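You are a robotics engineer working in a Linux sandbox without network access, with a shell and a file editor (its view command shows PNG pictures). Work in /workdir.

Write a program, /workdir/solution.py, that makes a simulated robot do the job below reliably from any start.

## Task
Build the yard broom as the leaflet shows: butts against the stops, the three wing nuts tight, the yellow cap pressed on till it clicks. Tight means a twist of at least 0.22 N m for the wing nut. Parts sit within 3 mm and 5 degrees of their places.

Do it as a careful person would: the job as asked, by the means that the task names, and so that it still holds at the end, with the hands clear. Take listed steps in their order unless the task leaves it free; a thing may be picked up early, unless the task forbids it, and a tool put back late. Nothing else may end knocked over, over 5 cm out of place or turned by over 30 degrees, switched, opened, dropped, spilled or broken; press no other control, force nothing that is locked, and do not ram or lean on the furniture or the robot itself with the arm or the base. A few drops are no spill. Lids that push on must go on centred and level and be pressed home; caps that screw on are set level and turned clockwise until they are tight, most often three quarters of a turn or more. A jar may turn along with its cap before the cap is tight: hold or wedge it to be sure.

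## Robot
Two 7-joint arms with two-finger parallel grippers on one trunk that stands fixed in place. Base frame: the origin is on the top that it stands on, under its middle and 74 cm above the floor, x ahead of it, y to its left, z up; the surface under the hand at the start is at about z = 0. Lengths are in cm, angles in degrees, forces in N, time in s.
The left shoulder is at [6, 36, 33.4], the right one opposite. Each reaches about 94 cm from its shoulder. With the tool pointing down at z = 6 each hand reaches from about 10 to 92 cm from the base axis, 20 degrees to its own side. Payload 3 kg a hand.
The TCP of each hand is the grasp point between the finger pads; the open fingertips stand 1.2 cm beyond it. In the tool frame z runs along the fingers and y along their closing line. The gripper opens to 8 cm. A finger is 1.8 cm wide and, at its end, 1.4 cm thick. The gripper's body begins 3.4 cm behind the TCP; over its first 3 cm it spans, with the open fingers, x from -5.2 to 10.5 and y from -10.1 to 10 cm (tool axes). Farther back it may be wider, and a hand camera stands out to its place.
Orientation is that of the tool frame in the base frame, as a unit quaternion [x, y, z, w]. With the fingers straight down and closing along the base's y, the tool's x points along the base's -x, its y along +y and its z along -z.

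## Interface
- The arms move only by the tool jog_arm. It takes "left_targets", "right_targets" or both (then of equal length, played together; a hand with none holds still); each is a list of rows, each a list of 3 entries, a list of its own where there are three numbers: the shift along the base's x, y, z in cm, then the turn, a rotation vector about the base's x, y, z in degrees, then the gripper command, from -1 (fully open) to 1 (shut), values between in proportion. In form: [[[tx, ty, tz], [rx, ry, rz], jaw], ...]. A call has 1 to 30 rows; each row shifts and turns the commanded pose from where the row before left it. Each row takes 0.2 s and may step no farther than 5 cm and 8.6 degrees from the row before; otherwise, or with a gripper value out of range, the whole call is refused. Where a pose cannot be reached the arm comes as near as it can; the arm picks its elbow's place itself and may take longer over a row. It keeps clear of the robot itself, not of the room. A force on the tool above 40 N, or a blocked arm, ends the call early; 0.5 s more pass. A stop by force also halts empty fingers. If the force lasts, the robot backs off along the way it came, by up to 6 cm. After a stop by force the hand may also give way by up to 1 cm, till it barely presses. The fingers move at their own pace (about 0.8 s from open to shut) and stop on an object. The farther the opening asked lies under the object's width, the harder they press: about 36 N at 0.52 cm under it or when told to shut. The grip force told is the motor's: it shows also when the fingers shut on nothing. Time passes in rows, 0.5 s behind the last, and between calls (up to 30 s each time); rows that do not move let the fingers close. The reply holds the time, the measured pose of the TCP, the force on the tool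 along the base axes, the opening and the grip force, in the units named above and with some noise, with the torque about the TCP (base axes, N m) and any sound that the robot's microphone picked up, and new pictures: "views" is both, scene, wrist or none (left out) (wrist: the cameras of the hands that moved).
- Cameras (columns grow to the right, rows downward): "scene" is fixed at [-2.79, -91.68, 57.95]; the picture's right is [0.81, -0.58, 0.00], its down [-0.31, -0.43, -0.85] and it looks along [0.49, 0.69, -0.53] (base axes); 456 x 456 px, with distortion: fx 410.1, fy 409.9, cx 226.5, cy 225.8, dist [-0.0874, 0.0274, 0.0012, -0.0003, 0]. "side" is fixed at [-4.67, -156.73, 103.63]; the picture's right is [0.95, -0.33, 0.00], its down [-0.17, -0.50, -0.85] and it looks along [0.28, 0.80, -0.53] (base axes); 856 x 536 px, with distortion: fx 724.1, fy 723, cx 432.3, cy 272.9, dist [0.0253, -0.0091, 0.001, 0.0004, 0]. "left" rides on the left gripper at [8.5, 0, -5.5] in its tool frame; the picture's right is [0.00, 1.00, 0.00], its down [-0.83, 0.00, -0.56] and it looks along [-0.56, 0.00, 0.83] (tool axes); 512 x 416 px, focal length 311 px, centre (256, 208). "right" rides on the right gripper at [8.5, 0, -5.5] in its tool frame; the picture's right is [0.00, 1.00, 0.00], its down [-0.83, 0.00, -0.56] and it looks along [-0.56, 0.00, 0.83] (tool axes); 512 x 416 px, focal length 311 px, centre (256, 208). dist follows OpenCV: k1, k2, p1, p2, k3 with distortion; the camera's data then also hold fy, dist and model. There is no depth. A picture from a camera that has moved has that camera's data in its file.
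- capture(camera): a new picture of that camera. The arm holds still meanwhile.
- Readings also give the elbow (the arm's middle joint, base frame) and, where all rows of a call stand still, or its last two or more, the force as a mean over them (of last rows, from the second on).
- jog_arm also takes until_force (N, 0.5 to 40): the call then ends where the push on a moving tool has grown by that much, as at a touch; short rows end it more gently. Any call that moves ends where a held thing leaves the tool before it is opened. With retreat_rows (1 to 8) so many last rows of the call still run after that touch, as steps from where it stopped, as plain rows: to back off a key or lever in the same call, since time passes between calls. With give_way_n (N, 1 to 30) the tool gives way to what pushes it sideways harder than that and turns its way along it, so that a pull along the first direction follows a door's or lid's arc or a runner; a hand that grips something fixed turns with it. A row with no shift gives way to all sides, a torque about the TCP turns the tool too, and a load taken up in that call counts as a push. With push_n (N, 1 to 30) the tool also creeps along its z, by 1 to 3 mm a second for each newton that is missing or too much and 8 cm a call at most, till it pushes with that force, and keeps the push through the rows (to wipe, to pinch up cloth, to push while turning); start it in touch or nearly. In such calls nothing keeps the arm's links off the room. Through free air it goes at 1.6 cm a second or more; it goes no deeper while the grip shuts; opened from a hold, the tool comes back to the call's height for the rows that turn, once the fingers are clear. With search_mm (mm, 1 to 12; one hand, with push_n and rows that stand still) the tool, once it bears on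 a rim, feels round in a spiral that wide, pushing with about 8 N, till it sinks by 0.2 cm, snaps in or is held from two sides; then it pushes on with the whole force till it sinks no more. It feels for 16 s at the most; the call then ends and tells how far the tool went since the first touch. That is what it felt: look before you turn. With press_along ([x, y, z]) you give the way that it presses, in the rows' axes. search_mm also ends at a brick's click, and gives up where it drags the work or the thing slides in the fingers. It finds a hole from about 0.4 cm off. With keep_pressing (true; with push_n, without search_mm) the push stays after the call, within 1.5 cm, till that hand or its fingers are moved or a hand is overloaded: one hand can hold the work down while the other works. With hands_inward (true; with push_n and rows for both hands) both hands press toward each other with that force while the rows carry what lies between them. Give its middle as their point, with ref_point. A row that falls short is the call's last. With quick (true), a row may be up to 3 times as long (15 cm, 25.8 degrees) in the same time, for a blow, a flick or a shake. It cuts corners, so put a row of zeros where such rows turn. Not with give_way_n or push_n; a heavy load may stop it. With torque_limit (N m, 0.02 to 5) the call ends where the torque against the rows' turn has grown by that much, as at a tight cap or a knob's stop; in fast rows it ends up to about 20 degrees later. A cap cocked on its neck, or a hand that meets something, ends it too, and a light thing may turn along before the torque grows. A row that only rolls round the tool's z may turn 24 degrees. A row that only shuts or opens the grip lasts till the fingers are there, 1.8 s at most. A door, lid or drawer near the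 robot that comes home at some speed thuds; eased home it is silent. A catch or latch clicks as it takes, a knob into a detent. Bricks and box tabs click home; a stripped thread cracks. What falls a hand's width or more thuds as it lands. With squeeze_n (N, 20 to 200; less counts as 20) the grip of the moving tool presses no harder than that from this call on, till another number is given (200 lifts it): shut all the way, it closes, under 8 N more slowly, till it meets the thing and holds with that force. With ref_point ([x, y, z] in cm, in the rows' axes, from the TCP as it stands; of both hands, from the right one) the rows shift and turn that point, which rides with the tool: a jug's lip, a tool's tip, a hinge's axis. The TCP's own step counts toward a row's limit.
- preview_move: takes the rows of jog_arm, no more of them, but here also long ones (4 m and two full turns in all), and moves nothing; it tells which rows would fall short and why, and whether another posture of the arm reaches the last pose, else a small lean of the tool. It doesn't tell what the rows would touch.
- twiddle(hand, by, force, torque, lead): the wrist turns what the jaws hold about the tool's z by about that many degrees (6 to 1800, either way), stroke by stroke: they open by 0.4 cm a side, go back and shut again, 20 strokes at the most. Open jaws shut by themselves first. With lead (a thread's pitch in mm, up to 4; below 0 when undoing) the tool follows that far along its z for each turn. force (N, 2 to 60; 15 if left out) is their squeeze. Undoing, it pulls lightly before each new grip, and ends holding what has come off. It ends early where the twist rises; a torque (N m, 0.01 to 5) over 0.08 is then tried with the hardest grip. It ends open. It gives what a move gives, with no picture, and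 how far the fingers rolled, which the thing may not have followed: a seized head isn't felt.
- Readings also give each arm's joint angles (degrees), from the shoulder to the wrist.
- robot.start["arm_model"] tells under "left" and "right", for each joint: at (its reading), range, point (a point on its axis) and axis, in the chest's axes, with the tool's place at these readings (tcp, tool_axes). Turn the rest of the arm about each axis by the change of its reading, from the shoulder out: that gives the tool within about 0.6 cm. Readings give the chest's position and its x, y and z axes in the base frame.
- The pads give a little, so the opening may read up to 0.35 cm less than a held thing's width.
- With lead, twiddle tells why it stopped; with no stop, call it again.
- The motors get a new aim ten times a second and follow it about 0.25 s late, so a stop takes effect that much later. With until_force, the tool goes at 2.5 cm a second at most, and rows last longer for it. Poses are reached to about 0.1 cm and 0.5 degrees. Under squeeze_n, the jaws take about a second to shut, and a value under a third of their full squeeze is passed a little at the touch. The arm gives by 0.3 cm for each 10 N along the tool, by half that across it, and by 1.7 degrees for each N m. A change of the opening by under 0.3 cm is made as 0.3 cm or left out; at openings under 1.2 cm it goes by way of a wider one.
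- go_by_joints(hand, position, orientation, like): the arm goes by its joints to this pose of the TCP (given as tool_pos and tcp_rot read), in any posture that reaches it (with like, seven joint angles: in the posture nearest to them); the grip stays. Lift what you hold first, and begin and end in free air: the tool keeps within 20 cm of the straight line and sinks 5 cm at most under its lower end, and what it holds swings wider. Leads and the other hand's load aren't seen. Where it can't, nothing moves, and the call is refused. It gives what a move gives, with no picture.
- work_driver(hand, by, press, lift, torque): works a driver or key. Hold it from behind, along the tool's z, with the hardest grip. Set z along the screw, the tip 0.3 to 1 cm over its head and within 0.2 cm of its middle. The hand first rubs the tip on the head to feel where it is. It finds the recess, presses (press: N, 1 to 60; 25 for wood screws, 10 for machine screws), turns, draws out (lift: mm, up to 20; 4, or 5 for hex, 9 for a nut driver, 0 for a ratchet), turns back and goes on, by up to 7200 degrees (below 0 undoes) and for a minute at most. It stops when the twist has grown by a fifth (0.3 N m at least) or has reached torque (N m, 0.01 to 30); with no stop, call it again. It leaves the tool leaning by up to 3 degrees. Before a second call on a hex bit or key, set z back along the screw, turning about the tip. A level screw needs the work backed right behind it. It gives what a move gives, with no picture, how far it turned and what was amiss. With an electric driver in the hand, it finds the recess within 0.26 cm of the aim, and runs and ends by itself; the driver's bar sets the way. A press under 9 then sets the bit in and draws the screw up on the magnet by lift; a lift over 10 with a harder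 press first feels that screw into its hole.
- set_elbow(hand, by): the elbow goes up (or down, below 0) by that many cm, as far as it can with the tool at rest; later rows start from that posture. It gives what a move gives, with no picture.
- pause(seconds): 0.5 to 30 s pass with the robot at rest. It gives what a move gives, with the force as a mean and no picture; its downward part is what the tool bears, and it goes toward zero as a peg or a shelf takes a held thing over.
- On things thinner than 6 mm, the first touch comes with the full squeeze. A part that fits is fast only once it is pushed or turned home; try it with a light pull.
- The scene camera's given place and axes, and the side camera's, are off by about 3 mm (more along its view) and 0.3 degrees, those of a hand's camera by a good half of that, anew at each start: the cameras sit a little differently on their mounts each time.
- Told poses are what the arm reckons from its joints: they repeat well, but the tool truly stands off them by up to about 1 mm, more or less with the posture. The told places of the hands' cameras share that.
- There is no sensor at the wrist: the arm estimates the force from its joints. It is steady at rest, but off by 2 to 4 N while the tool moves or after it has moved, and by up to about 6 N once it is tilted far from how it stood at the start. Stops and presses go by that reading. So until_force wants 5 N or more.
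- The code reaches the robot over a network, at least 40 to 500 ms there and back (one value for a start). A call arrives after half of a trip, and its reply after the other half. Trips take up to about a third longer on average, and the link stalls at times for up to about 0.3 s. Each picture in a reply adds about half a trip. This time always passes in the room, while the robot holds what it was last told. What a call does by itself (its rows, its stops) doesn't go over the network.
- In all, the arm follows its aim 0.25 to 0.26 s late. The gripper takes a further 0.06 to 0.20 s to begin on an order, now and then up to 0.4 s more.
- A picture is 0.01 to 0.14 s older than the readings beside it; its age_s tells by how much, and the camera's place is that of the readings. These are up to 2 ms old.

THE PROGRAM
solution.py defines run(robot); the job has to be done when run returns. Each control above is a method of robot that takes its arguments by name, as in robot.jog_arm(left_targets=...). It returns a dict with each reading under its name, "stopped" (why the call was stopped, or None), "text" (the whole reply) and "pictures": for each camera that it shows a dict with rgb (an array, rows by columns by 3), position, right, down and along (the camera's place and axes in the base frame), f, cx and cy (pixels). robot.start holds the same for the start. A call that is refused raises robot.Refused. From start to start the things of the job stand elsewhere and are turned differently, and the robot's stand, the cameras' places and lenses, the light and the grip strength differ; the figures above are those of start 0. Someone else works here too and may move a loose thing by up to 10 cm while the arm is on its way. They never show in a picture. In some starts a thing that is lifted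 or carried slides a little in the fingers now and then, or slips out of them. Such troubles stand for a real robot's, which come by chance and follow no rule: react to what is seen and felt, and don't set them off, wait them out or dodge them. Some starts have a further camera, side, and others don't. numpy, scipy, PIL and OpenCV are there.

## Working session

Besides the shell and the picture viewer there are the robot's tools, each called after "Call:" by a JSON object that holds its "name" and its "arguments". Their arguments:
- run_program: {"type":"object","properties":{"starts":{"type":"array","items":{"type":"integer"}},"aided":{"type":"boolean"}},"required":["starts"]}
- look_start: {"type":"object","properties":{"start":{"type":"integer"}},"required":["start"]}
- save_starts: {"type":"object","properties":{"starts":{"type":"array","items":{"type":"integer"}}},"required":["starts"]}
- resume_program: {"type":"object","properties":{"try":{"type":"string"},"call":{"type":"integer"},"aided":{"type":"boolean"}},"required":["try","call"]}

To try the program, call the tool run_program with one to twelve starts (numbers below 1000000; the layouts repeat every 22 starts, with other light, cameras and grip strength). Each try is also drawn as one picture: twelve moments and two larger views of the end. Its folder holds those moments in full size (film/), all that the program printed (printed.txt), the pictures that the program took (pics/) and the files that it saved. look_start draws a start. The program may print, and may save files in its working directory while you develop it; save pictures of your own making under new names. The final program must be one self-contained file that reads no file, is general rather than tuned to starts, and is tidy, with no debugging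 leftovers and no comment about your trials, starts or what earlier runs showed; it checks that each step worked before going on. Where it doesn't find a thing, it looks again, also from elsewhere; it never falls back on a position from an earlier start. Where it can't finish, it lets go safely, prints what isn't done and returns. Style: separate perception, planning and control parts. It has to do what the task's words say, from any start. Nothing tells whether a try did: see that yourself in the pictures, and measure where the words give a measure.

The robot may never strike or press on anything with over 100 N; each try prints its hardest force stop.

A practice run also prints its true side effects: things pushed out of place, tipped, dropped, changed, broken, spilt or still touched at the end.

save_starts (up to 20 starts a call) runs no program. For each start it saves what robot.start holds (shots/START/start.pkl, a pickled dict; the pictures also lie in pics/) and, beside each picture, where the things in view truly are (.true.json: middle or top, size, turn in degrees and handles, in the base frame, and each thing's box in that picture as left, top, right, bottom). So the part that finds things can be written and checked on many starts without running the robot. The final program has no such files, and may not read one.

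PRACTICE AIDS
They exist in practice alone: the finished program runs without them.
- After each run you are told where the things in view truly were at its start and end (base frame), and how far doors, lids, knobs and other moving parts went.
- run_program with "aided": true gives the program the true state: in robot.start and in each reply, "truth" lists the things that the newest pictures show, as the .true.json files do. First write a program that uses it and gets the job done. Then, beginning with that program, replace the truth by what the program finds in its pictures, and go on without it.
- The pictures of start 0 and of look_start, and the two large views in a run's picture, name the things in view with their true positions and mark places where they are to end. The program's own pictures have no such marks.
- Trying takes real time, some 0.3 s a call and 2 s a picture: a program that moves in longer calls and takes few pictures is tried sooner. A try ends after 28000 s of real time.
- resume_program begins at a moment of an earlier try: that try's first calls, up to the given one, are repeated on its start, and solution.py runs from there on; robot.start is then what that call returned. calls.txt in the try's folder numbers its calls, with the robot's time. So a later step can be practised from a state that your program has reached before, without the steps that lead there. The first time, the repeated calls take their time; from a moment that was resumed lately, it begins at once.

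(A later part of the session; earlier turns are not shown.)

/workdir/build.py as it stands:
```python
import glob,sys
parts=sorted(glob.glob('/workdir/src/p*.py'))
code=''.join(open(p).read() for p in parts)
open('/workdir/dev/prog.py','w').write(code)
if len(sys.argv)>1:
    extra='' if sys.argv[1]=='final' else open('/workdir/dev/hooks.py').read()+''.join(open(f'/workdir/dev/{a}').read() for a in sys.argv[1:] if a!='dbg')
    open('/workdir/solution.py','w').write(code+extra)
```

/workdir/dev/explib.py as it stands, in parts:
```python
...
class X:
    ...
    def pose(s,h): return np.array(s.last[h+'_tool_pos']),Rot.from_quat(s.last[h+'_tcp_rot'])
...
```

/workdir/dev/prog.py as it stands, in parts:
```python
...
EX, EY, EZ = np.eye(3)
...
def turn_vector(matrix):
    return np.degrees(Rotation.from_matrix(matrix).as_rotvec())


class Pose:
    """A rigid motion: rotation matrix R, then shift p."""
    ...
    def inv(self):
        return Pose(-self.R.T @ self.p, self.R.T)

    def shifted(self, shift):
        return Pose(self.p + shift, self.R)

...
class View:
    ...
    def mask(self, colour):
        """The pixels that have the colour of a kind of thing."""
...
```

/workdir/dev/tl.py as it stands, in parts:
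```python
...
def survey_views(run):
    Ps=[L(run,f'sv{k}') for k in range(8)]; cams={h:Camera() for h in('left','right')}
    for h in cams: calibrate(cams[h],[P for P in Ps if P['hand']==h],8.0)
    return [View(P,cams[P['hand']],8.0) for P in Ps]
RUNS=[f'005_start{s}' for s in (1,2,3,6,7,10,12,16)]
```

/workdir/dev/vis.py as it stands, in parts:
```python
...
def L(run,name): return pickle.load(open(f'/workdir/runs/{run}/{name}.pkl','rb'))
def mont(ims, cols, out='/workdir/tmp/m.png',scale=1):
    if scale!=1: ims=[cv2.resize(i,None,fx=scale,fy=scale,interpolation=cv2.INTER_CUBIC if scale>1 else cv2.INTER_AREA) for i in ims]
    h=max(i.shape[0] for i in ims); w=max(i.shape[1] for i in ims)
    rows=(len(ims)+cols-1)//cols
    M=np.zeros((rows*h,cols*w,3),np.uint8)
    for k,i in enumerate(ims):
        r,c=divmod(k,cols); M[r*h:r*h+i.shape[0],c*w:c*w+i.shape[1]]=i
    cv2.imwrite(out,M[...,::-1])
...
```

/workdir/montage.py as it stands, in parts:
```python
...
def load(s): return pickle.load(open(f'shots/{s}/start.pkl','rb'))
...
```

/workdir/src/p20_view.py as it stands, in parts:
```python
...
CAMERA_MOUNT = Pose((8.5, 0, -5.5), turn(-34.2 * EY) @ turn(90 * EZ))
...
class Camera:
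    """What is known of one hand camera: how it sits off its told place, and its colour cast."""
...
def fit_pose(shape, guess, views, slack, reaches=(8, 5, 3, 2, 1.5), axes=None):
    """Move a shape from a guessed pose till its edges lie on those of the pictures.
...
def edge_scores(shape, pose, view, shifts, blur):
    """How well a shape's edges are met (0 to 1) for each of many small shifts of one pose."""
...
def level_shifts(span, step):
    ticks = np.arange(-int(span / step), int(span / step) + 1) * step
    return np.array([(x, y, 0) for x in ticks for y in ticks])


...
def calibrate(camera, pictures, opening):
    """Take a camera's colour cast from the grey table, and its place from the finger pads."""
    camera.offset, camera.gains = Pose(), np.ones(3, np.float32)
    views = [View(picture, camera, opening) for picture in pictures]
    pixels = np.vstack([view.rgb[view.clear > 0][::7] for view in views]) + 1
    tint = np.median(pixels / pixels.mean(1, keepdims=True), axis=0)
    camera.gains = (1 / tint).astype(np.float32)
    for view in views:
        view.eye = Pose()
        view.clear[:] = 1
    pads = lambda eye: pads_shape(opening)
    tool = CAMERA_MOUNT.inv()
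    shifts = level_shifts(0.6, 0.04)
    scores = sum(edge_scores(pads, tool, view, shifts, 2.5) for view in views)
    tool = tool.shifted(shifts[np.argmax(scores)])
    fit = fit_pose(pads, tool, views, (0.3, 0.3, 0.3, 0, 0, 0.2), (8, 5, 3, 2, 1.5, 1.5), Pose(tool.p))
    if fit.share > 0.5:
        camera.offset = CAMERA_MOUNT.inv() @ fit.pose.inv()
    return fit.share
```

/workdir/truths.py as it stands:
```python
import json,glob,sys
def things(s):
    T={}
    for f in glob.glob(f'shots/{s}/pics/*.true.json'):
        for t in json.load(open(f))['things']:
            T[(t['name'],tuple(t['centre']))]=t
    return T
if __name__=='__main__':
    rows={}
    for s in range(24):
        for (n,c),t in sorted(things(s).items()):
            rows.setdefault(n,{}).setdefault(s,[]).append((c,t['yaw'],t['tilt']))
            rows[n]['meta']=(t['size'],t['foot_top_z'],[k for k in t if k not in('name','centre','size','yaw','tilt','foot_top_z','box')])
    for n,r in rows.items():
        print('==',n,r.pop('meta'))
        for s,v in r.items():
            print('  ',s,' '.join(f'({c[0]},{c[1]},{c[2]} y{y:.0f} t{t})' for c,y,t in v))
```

View /workdir/tmp/m.png

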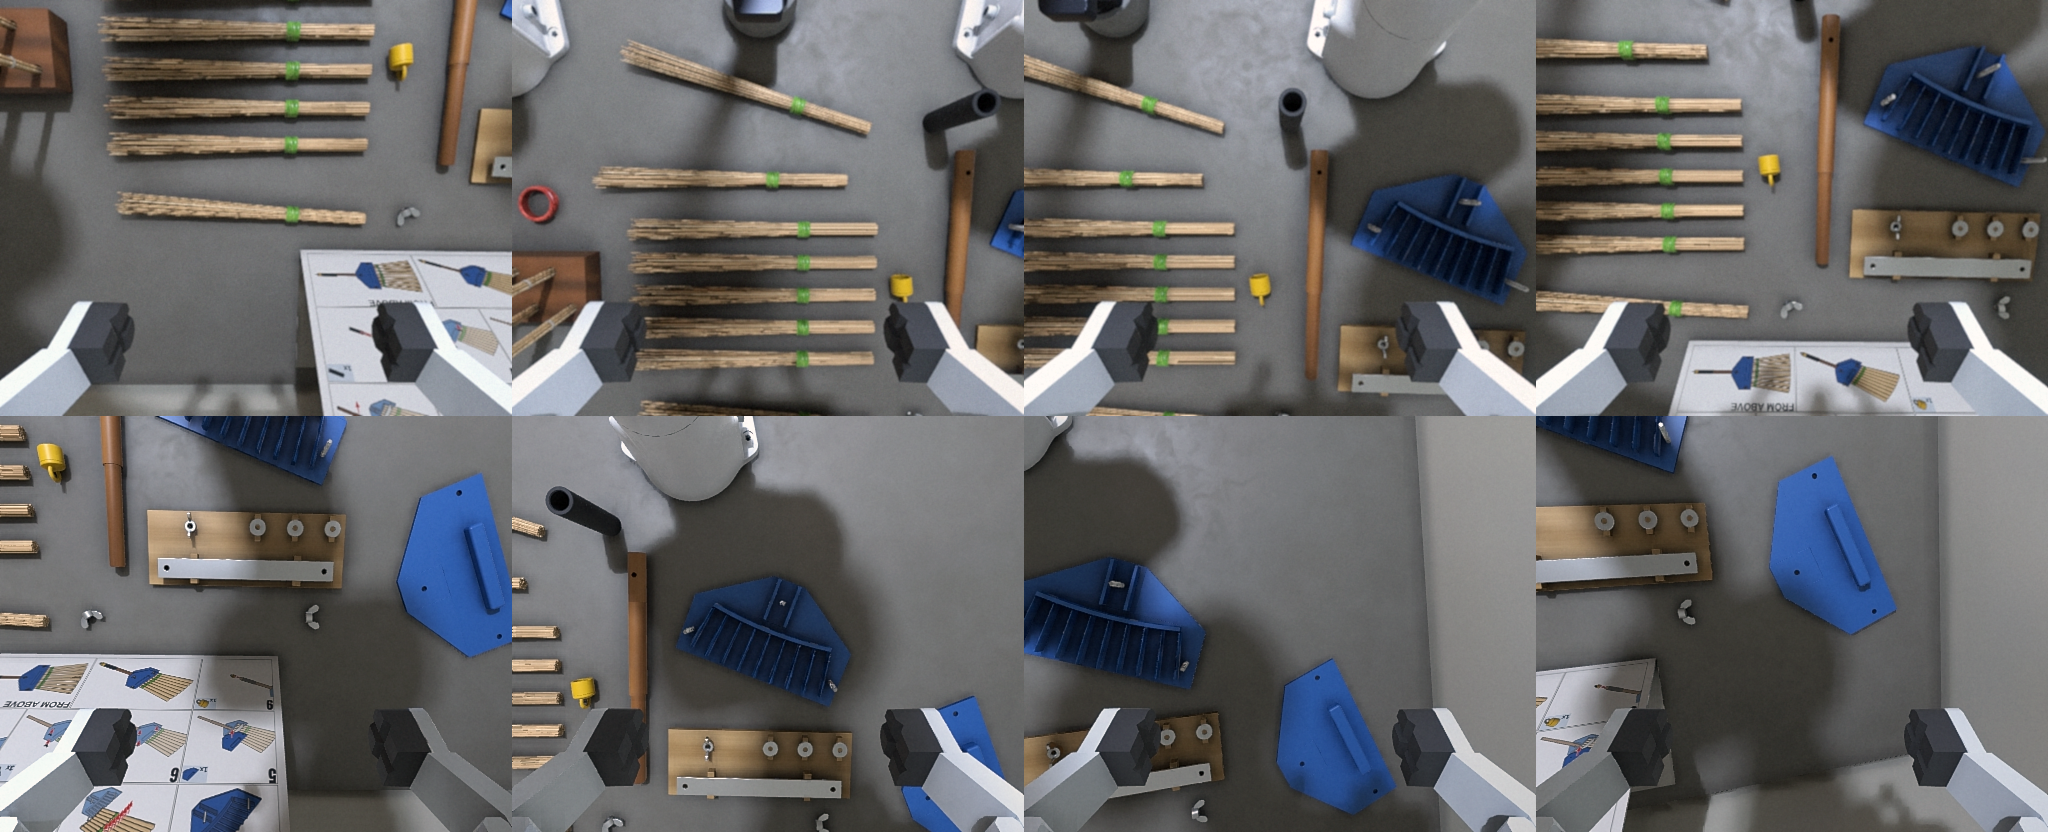

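```bash
cd /workdir && python3 truths.py | cut -c1-260 | awk '/^==/{p=1} /broom bundle/{p=0} p' | head -230; cat shots/1/pics/000_left.true.json | head -c 1500
```

```text
== broom handle ([2.4, 2.4, 33.0], [0.0, 2.4], [])
   0 (38.5,-13.5,1.2 y-180 t90)
   1 (37.0,28.1,1.2 y179 t90)
   2 (28.5,13.3,1.2 y179 t90)
   3 (27.1,18.2,1.2 y180 t90)
   4 (36.3,17.9,1.2 y177 t90)
   5 (38.5,6.5,1.2 y-180 t90)
   6 (33.6,-12.3,1.2 y-179 t90)
   7 (38.5,-3.5,1.2 y-180 t90)
   8 (37.6,16.3,1.2 y178 t90)
   9 (34.4,15.9,1.2 y-177 t90)
   10 (39.8,-4.3,1.2 y179 t90)
   11 (40.7,-13.4,1.2 y176 t90)
   12 (28.0,-11.7,1.2 y-175 t90)
   13 (35.1,16.6,1.2 y-177 t90)
   14 (38.1,17.8,1.2 y-179 t90)
   15 (29.6,-2.3,1.2 y176 t90)
   16 (39.0,25.8,1.2 y178 t90)
   17 (40.2,18.0,1.2 y-178 t90)
   18 (38.5,26.5,1.2 y-180 t90)
   19 (28.0,19.5,1.2 y-170 t90)
   20 (37.6,26.9,1.2 y-176 t90)
   21 (38.5,16.5,1.2 y-180 t90)
   22 (38.5,-13.5,1.2 y-180 t90)
   23 (37.0,28.1,1.2 y179 t90)
== broom head cover ([14.8, 24.0, 2.2], [0.0, 2.2], [])
   0 (64.5,36.4,1.1 y19 t0)
   1 (55.1,74.4,1.1 y-68 t0)
   2 (62.8,56.3,1.1 y98 t0)
   3 (55.3,66.3,1.1 y121 t0)
   4 (47.8,63.7,1.1 y-82 t0)
   5 (46.5,49.2,1.1 y105 t0)
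   6 (54.7,32.1,1.1 y-89 t0)
   7 (51.2,42.5,1.1 y-87 t0)
   8 (65.3,62.6,1.1 y-67 t0)
   9 (46.2,69.1,1.1 y101 t0)
   10 (60.0,44.3,1.1 y24 t0)
   11 (66.3,37.5,1.1 y172 t0)
   12 (33.8,35.4,1.1 y94 t0)
   13 (51.0,64.7,1.1 y68 t0)
   14 (53.9,64.6,1.1 y40 t0)
   15 (49.5,48.7,1.1 y63 t0)
   16 (55.2,77.0,1.1 y-109 t0)
   17 (61.7,66.6,1.1 y29 t0)
   18 (54.7,72.7,1.1 y-88 t0)
   19 (50.1,64.4,1.1 y179 t0)
   20 (46.8,75.9,1.1 y162 t0)
   21 (59.6,66.5,1.1 y4 t0)
   22 (64.5,36.4,1.1 y19 t0)
   23 (55.1,74.4,1.1 y-68 t0)
== clamp bar ([2.6, 23.6, 0.3], [2.0, 2.3], [])
   0 (57.2,4.3,2.2 y3 t0)
   1 (53.9,45.3,2.2 y-1 t0)
   2 (55.8,28.2,2.2 y2 t0)
   3 (52.8,38.0,2.2 y8 t0)
   4 (54.7,35.4,2.2 y-1 t0)
   5 (57.2,23.1,2.2 y0 t0)
   6 (56.7,7.6,2.2 y-12 t0)
   7 (55.0,13.4,2.2 y-3 t0)
   8 (57.2,35.0,2.2 y1 t0)
   9 (56.0,33.9,2.2 y4 t0)
   10 (47.6,13.9,2.2 y1 t0)
   11 (51.5,7.6,2.2 y4 t0)
   12 (55.9,4.5,2.2 y0 t0)
   13 (57.7,37.2,2.2 y9 t0)
   14 (55.9,34.5,2.2 y0 t0)
   15 (58.4,14.8,2.2 y-3 t0)
   16 (55.9,44.5,2.2 y0 t0)
   17 (58.3,37.0,2.2 y9 t0)
   18 (52.0,45.8,2.2 y1 t0)
   19 (55.9,34.5,2.2 y0 t0)
   20 (55.0,46.1,2.2 y-2 t0)
   21 (57.5,36.0,2.2 y-5 t0)
   22 (57.2,4.3,2.2 y3 t0)
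   23 (53.9,45.3,2.2 y-1 t0)
== grooved broom shell ([14.8, 24.0, 4.8], [0.0, 4.8], [])
   0 (31.6,7.3,2.4 y165 t0)
   1 (31.4,47.1,2.4 y158 t0)
   2 (31.6,27.9,2.4 y-100 t0)
   3 (26.3,39.4,2.4 y-166 t0)
   4 (33.0,30.1,2.4 y-90 t0)
   5 (30.6,25.3,2.4 y1 t0)
   6 (25.6,5.3,2.4 y-89 t0)
   7 (35.0,16.7,2.4 y-179 t0)
   8 (31.3,48.6,2.4 y153 t0)
   9 (31.0,38.9,2.4 y38 t0)
   10 (25.0,13.2,2.4 y35 t0)
   11 (31.4,9.6,2.4 y-10 t0)
   12 (31.5,6.5,2.4 y-19 t0)
   13 (24.4,34.8,2.4 y174 t0)
   14 (33.2,33.5,2.4 y-86 t0)
   15 (24.9,13.5,2.4 y-75 t0)
   16 (32.3,43.1,2.4 y-54 t0)
   17 (35.6,53.8,2.4 y-173 t0)
   18 (27.5,39.9,2.4 y-107 t0)
   19 (31.0,40.8,2.4 y-103 t0)
   20 (33.2,44.7,2.4 y-154 t0)
   21 (37.8,54.3,2.4 y9 t0)
   22 (31.6,7.3,2.4 y165 t0)
   23 (31.4,47.1,2.4 y158 t0)
== handle grip ([2.9, 2.9, 11.0], [0.0, 11.0], [])
   0 (45.6,-19.1,5.5 y-115 t0)
   1 (16.5,24.3,5.5 y-122 t0)
   2 (69.3,-12.2,5.5 y17 t0)
   3 (63.1,-1.9,5.5 y-137 t0)
   4 (33.2,46.7,5.5 y71 t0)
   5 (43.4,24.6,5.5 y-104 t0)
   6 (27.8,-18.2,5.5 y-27 t0)
   7 (10.5,-11.5,5.5 y-150 t0)
   8 (30.7,29.9,5.5 y-8 t0)
   9 (58.3,13.7,5.5 y-69 t0)
   10 (61.0,-29.3,5.5 y21 t0)
   11 (15.8,-10.4,5.5 y-12 t0)
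   13 (37.0,36.1,5.5 y148 t0)
   14 (45.8,12.3,5.5 y-97 t0)
   15 (44.9,-7.7,5.5 y-89 t0)
   16 (34.3,20.2,5.5 y-121 t0)
   17 (32.6,24.9,5.5 y19 t0)
   18 (24.0,20.9,5.5 y96 t0)
   19 (11.2,11.7,5.5 y39 t0)
   20 (58.5,23.3,5.5 y-97 t0)
   21 (27.9,33.1,5.5 y-175 t0)
   22 (45.6,-19.1,5.5 y-115 t0)
   23 (16.5,24.3,5.5 y-122 t0)
== washer ([2.0, 2.0, 0.2], [1.7, 1.9], [])
   0 (51.0,15.5,1.8 y93 t0) (51.3,10.5,1.8 y93 t0) (51.6,5.5,1.8 y93 t0)
   1 (48.4,47.0,1.8 y89 t0) (48.5,52.0,1.8 y89 t0) (48.6,57.0,1.8 y89 t0)
   2 (49.8,39.6,1.8 y92 t0) (50.0,34.6,1.8 y92 t0) (50.1,29.6,1.8 y92 t0)
   3 (45.7,48.6,1.8 y98 t0) (46.4,43.7,1.8 y98 t0) (47.0,38.7,1.8 y98 t0)
   4 (49.1,37.0,1.8 y89 t0) (49.1,42.0,1.8 y89 t0) (49.2,47.0,1.8 y89 t0)
   5 (51.5,29.5,1.8 y90 t0) (51.5,34.5,1.8 y90 t0) (51.6,24.5,1.8 y90 t0)
   6 (51.6,10.3,1.8 y78 t0) (52.6,15.1,1.8 y78 t0) (53.7,20.0,1.8 y78 t0)
   8 (51.4,46.5,1.8 y91 t0) (51.5,41.5,1.8 y91 t0) (51.6,36.5,1.8 y91 t0)
   9 (49.7,45.0,1.8 y94 t0) (50.0,40.0,1.8 y94 t0) (50.3,35.0,1.8 y94 t0)
   10 (41.7,25.2,1.8 y91 t0) (41.8,20.2,1.8 y91 t0) (41.9,15.2,1.8 y91 t0)
   11 (45.2,18.7,1.8 y94 t0) (45.5,13.7,1.8 y94 t0) (45.8,8.8,1.8 y94 t0)
   12 (50.3,6.0,1.8 y90 t0) (50.3,11.0,1.8 y90 t0) (50.3,16.0,1.8 y90 t0)
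   13 (50.4,47.7,1.8 y99 t0) (51.2,42.8,1.8 y99 t0) (51.9,37.8,1.8 y99 t0)
   14 (50.3,36.0,1.8 y90 t0) (50.3,41.0,1.8 y90 t0) (50.3,46.0,1.8 y90 t0)
   15 (52.9,16.6,1.8 y87 t0) (53.1,21.5,1.8 y87 t0) (53.3,26.5,1.8 y87 t0)
   16 (50.3,46.0,1.8 y90 t0) (50.3,51.0,1.8 y90 t0) (50.3,56.0,1.8 y90 t0)
   17 (51.1,47.6,1.8 y99 t0) (51.8,42.6,1.8 y99 t0) (52.6,37.7,1.8 y99 t0)
   18 (46.2,57.2,1.8 y91 t0) (46.3,52.2,1.8 y91 t0) (46.4,47.2,1.8 y91 t0)
   19 (50.3,36.0,1.8 y90 t0) (50.3,41.0,1.8 y90 t0) (50.3,46.0,1.8 y90 t0)
   20 (49.5,47.8,1.8 y88 t0) (49.6,52.8,1.8 y88 t0) (49.8,57.8,1.8 y88 t0)
   21 (52.1,38.0,1.8 y85 t0) (52.5,43.0,1.8 y85 t0) (53.0,47.9,1.8 y85 t0)
   22 (51.0,15.5,1.8 y93 t0) (51.3,10.5,1.8 y93 t0) (51.6,5.5,1.8 y93 t0)
   23 (48.4,47.0,1.8 y89 t0) (48.5,52.0,1.8 y89 t0) (48.6,57.0,1.8 y89 t0)
== hanging cap ([2.8, 2.8, 4.3], [0.0, 4.3], [])
   7 (43.0,-8.7,1.4 y-58 t89)
   12 (30.7,-19.2,2.2 y81 t0)
== wing nut ([3.5, 1.4, 1.9], [0.0, 1.4], [])
   7 (49.2,10.7,1.8 y-3 t0) (61.1,22.3,0.7 y23 t90)
{"time_s": 0.0, "things": [{"name": "grooved broom shell", "centre": [31.4, 47.1, 2.4], "size": [14.8, 24.0, 4.8], "yaw": 158.0, "tilt": 0, "foot_top_z": [0.0, 4.8], "box": [60, 0, 315, 97]}, {"name": "broom bundle", "centre": [12.4, -1.6, 1.2], "size": [3.0, 3.0, 35.0], "yaw": -107.0, "tilt": 89, "foot_top_z": [-0.6, 3.0]}, {"name": "broom bundle", "centre": [24.5, -5.4, 1.2], "size": [3.0, 3.0, 35.0], "yaw": -91.0, "tilt": 89, "foot_top_z": [-0.6, 3.0]}, {"name": "broom bundle", "centre": [31.6, -1.0, 1.2], "size": [3.0, 3.0, 35.0], "yaw": -90.0, "tilt": 89, "foot_top_z": [-0.6, 3.0]}, {"name": "broom bundle", "centre": [36.4, -1.0, 1.2], "size": [3.0, 3.0, 35.0], "yaw": -90.0, "tilt": 89, "foot_top_z": [-0.6, 3.0]}, {"name": "broom bundle", "centre": [41.2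, -1.0, 1.2], "size": [3.0, 3.0, 35.0], "yaw": -90.0, "tilt": 89, "foot_top_z": [-0.6, 3.0]}, {"name": "broom bundle", "centre": [46.0, -1.0, 1.2], "size": [3.0, 3.0, 35.0], "yaw": -90.0, "tilt": 89, "foot_top_z": [-0.6, 3.0]}, {"name": "broom bundle", "centre": [50.8, -1.0, 1.2], "size": [3.0, 3.0, 35.0], "yaw": -90.0, "tilt": 89, "foot_top_z": [-0.6, 3.0]}, {"name": "broom bundle", "centre": [60.0, -0.6, 1.2], "size": [3.0, 3.0, 35.0], "yaw": -94.0, "tilt": 89, "foot_top_z": [-0.6, 3.0], "box": [0, 221, 16, 232]}, {"name": "broom handle", "centre": [37.0, 28.1, 1.2], "size": [2.4, 2.4, 33.0], "yaw": 179.0, "tilt": 90, "foot_top_z": [0.0, 2.4], "box": [0, 0, 76, 186]}, {"name": "handle grip", "centre": [16.5, 24.3, 5.5],
```

```bash
cd /workdir && ls runs/003_start0 runs/003_start0/pics tmp pics | head -100; cat runs/003_start0/solution.py | head -60
```

```text
pics:

runs/003_start0:
calls.txt
film
film.png
leaf0.png
leaf1.png
leaf2.png
leaf3.png
leaf4.png
leaf5.png
pics
printed.txt
solution.py
v10.png
v11.png
v12.png
v13.png
v14.png
v6.png
v7.png
v8.png
v9.png
x.png

runs/003_start0/pics:
000_left.json
000_left.png
000_right.json
000_right.png
000_scene.json
000_scene.png
000_side.json
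000_side.png
001_left.json
001_left.png
004_left.json
004_left.png
007_left.json
007_left.png
009_left.json
009_left.png
011_left.json
011_left.png
014_left.json
014_left.png
016_left.json
016_left.png
019_left.json
019_left.png
022_left.json
022_left.png
024_left.json
024_left.png
026_left.json
026_left.png
029_left.json
029_left.png
031_left.json
031_left.png
033_left.json
033_left.png
036_left.json
036_left.png
038_left.json
038_left.png

tmp:
a.py
m.png
m1.png
m2.png
import numpy as np, cv2, pickle
from scipy.spatial.transform import Rotation as Rot
DOWN=Rot.from_quat([0,1,0,0])
def run(robot):
    st={h:(np.array(robot.start[h+'_tool_pos']),Rot.from_quat(robot.start[h+'_tcp_rot'])) for h in('left','right')}
    def go(h,p,R,jaw=-1):
        p0,R0=st[h]; p=np.array(p,float)
        d=p-p0; rv=np.degrees((R*R0.inv()).as_rotvec())
        n=int(max(1,np.ceil(np.linalg.norm(d)/4.5),np.ceil(np.linalg.norm(rv)/8)))
        r=robot.jog_arm(**{h+'_targets':[[list(d/n),list(rv/n),jaw]]*n})
        st[h]=(p,R)
        print(h,p,r[h+'_tool_pos'],r['stopped'],r['clock'])
        return r
    def shot(h,name):
        r=robot.capture(camera=h)
        P=r['pictures'][h]
        cv2.imwrite(name+'.png',P['rgb'][...,::-1])
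        return r
    R=Rot.from_euler('y',-20,degrees=True)*DOWN
    r=shot('left','x')
    print(r['text']); print(r.keys())
    go('right',[50,-50,30],DOWN)
    k=0
    for z,x in((30,68),(21,64),(13,59)):
        for y in (-2,-20):
            go('left',[x,y,z],R); shot('left',f'leaf{k}'); k+=1
    go('left',[45,10,30],DOWN)
    for p in ([40,10,30],[28,10,25],[20,10,25],[45,10,15],[45,-10,25],[30,-10,25],[25,5,12],[55,35,20],[45,25,20]):
        go('left',p,DOWN); shot('left',f'v{k}'); k+=1
```

```bash
cd /workdir && python3 -c "
import cv2,numpy as np,sys
sys.path.insert(0,'dev')
from vis import mont
ims=[cv2.imread(f'runs/003_start0/leaf{k}.png')[::-1,::-1,::-1] for k in (0,1,2,3,4,5)]
mont(ims,2,scale=1.6)"
```

```text
(no output)
```

View /workdir/tmp/m.png

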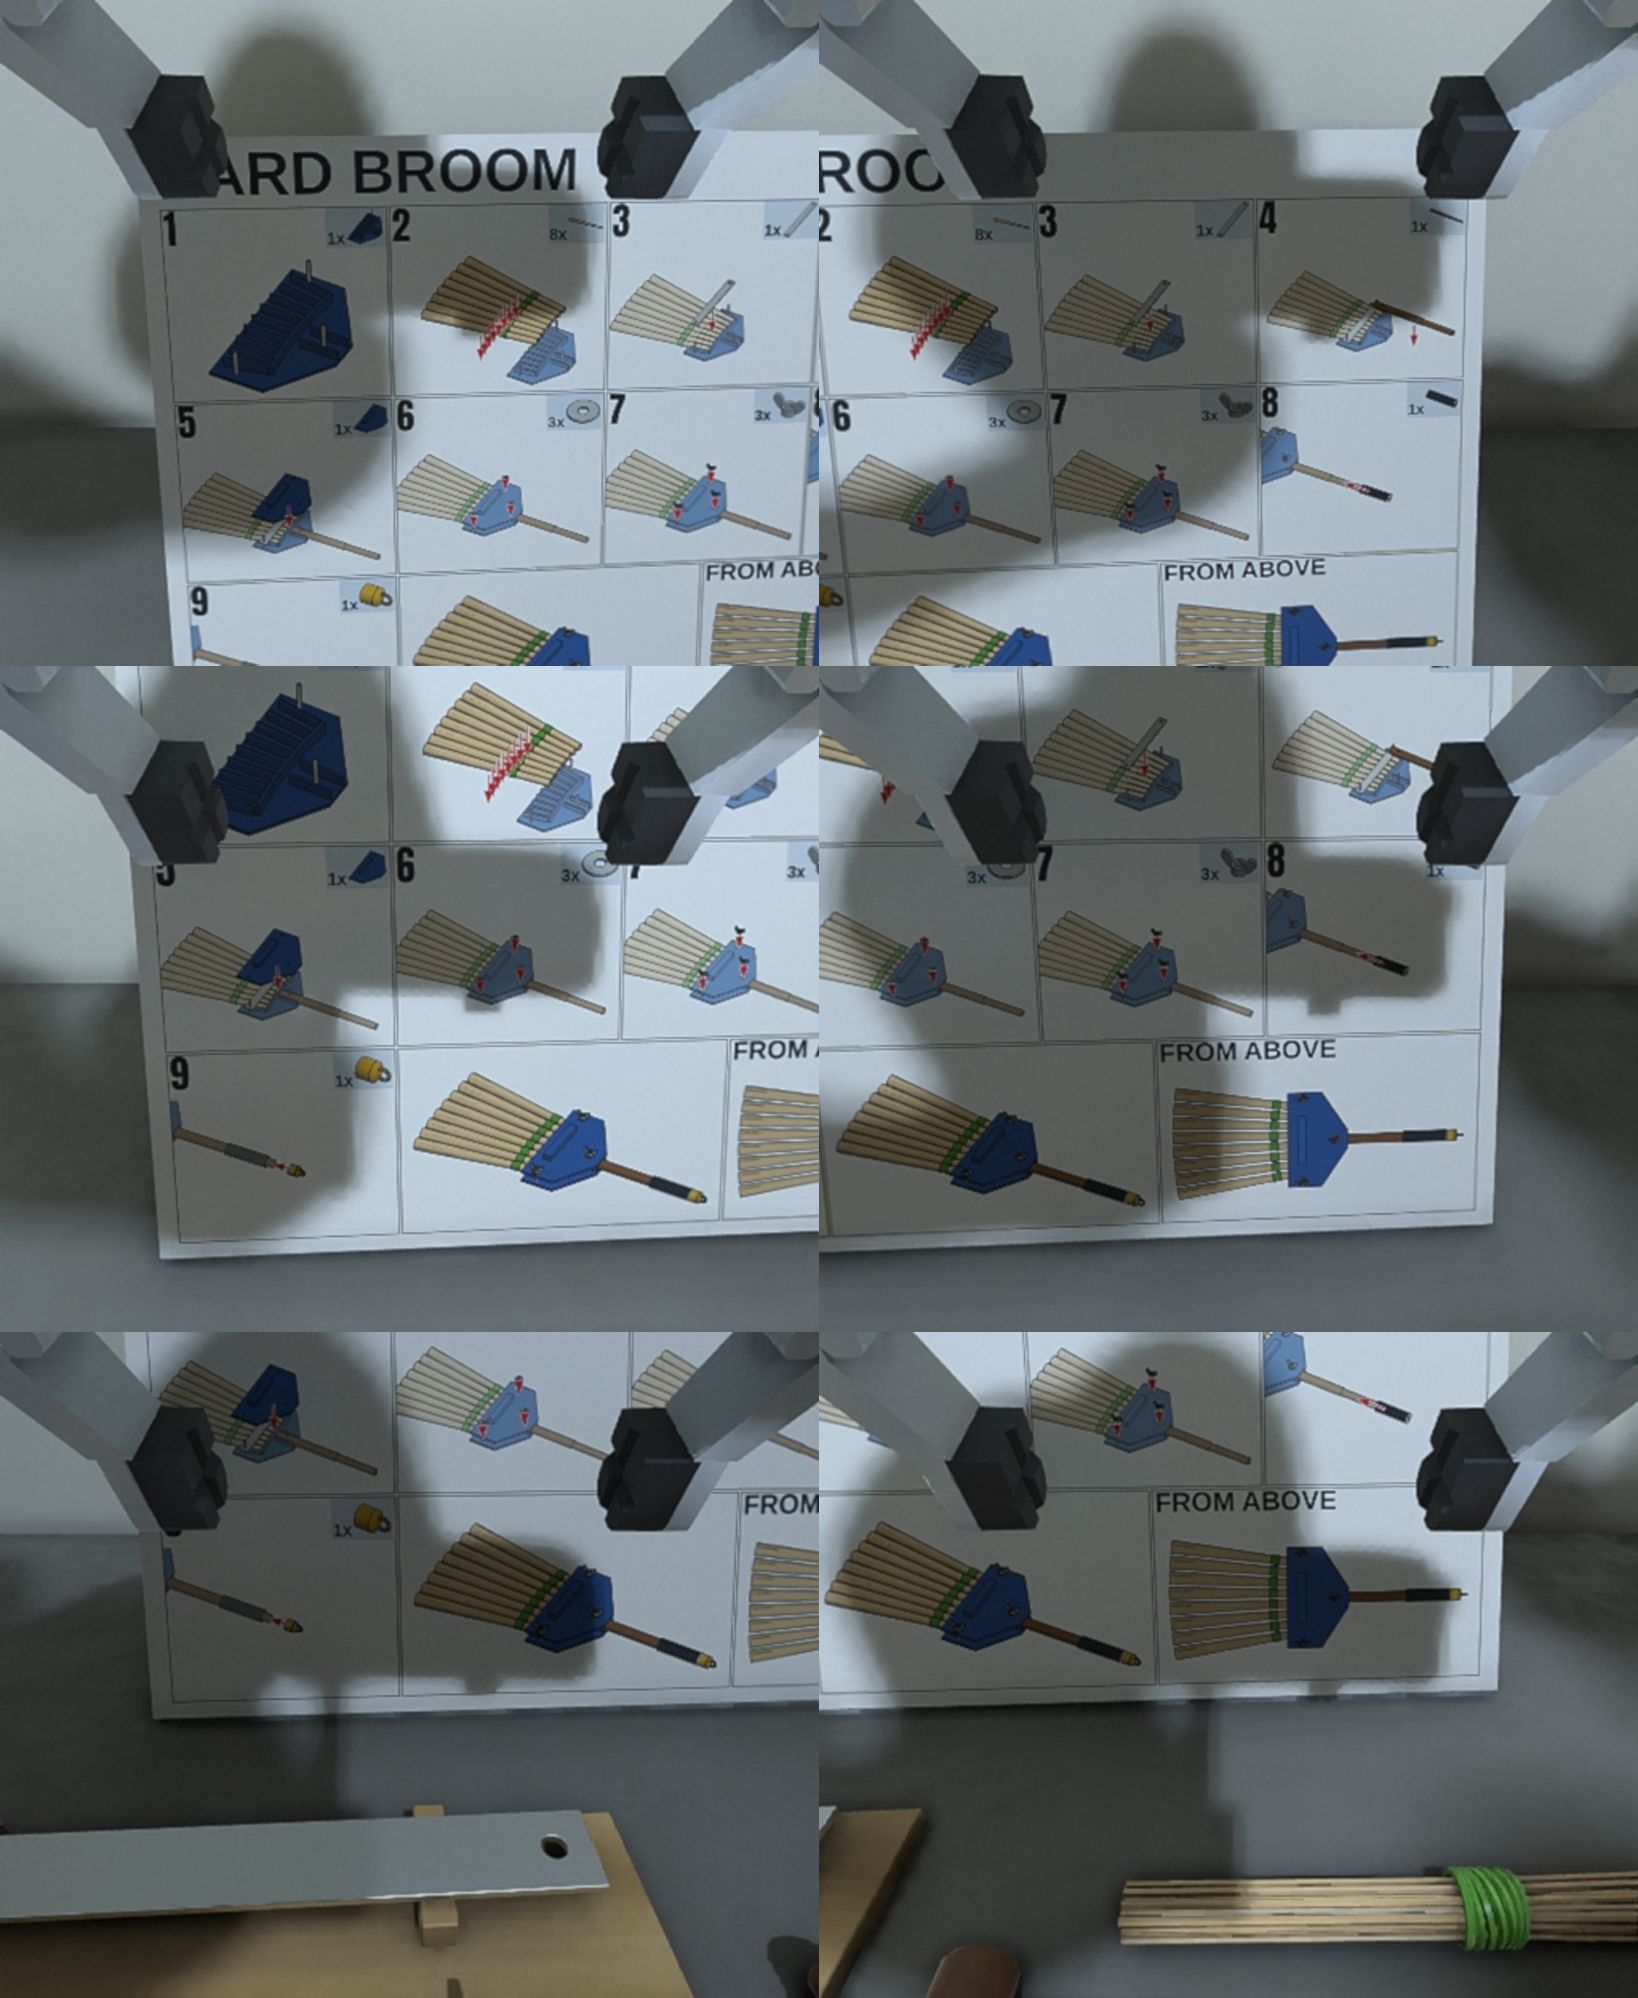

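```bash
cd /workdir && python3 - <<'E'
import re
s=open('src/p20_view.py').read()
old=s[s.index("    tool = CAMERA_MOUNT.inv()\n    shifts = level_shifts(0.6, 0.04)"):]
new='''    shifts, fits = level_shifts(0.64, 0.04), []
    for depth in (-0.5, -0.25, 0.0, 0.25, 0.5):
        tool = CAMERA_MOUNT.inv().shifted(depth * EZ)
        tool = tool.shifted(shifts[np.argmax(sum(edge_scores(pads, tool, view, shifts, 2.5) for view in views))])
        fits.append(fit_pose(pads, tool, views, (0.3, 0.3, 0.3, 0, 0, 0.2), (6, 4, 3, 2, 1.5, 1.5), Pose(tool.p)))
    best = max(fits, key=lambda fit: fit.share)
    if best.share > 0.5:
        camera.offset = CAMERA_MOUNT.inv() @ best.pose.inv()
    return best.share
'''
open('src/p20_view.py','w').write(s.replace(old,new))
E
python3 build.py; cat > tmp/a.py <<'E'
import sys; sys.path.insert(0,'/workdir/dev')
from tl import *
for run in RUNS:
    Ps=[L(run,f'sv{k}') for k in range(8)]
    st=pickle.load(open(f'shots/{run.split("start")[1]}/start.pkl','rb'))
    for h in('left','right'):
        c=Camera(); t=time.time(); s=calibrate(c,[P for P in Ps if P['hand']==h],8.0); t=time.time()-t
        c2=Camera(); s2=calibrate(c2,[st['pictures'][h]],8.0)
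        print(run,h,round(s,2),c.offset.p,turn_vector(c.offset.R),c.gains,'|',round(s2,2),c2.offset.p,round(t,2))
E
python3 tmp/a.py
```

```text
005_start1 left 0.98 [ 0.118  0.02  -0.161] [ 0.     0.    -0.082] [1.06  0.984 0.962] | 1.0 [ 0.121  0.024 -0.17 ] 0.45
005_start1 right 0.8 [ 0.108 -0.224  0.079] [ 0.    -0.     0.128] [1.049 0.987 0.969] | 0.89 [ 0.098 -0.206  0.062] 0.41
005_start2 left 0.92 [ 0.052 -0.096  0.254] [0.    0.    0.041] [1.023 0.993 0.986] | 0.98 [ 0.038 -0.097  0.255] 0.42
005_start2 right 0.82 [0.146 0.019 0.067] [0.    0.    0.239] [1.035 0.993 0.974] | 1.0 [0.138 0.034 0.058] 0.4
005_start3 left 0.95 [-0.265 -0.054 -0.583] [0.    0.    0.083] [0.995 0.994 1.012] | 1.0 [-0.262 -0.05  -0.584] 0.39
005_start3 right 0.99 [-0.099  0.12  -0.027] [ 0.    -0.    -0.091] [0.96  1.002 1.043] | 0.93 [-0.093  0.121 -0.021] 0.39
005_start6 left 0.93 [-0.169 -0.178 -0.06 ] [ 0.    -0.     0.012] [1.036 0.993 0.975] | 0.91 [-0.179 -0.185 -0.043] 0.38
005_start6 right 0.91 [0.03  0.077 0.321] [ 0.    -0.     0.139] [1.003 0.995 1.003] | 0.97 [0.031 0.084 0.33 ] 0.38
005_start7 left 0.96 [ 0.012 -0.125 -0.085] [ 0.    -0.     0.142] [1.071 0.987 0.95 ] | 0.96 [ 0.007 -0.124 -0.089] 0.37
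005_start7 right 0.98 [-0.045  0.119 -0.259] [ 0.   -0.   -0.02] [1.    1.006 0.998] | 1.0 [-0.047  0.124 -0.258] 0.36
005_start10 left 0.8 [-0.062 -0.242  0.244] [0.    0.    0.029] [0.98  0.997 1.024] | 0.87 [-0.072 -0.233  0.233] 0.36
005_start10 right 0.98 [ 0.057  0.047 -0.049] [ 0.     0.    -0.072] [0.979 0.996 1.029] | 0.99 [ 0.056  0.05  -0.052] 0.37
005_start12 left 0.92 [-0.004 -0.126 -0.003] [ 0.    -0.    -0.068] [1.028 0.991 0.985] | 0.9 [-0.013 -0.126  0.007] 0.38
005_start12 right 0.99 [ 0.228  0.193 -0.12 ] [0.    0.    0.011] [0.981 0.991 1.029] | 1.0 [ 0.233  0.195 -0.111] 0.37
005_start16 left 0.95 [ 0.043 -0.056 -0.262] [ 0.   -0.    0.16] [1.029 0.983 0.989] | 0.99 [ 0.025 -0.047 -0.266] 0.36
005_start16 right 0.89 [ 0.13  -0.191  0.278] [ 0.     0.    -0.067] [0.97  1.005 1.029] | 0.88 [ 0.135 -0.186  0.27 ] 0.36
```

```bash
cd /workdir && cat > tmp/b.py <<'E'
import sys; sys.path.insert(0,'/workdir/dev')
from tl import *
ims=[]
for run in RUNS[:8]:
    V=survey_views(run)
    for v in (V[3],):
        im=np.zeros_like(v.rgb,np.uint8)
        for c,col in (('warm',(200,170,120)),('brown',(150,60,20)),('yellow',(255,255,0)),('green',(0,255,0)),('blue',(0,0,255))):
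            im[v.mask(c)>0]=col
        ims+= [np.clip(v.rgb,0,255).astype(np.uint8),im]
mont(ims,4)
E
python3 tmp/b.py
```

```text
(no output)
```

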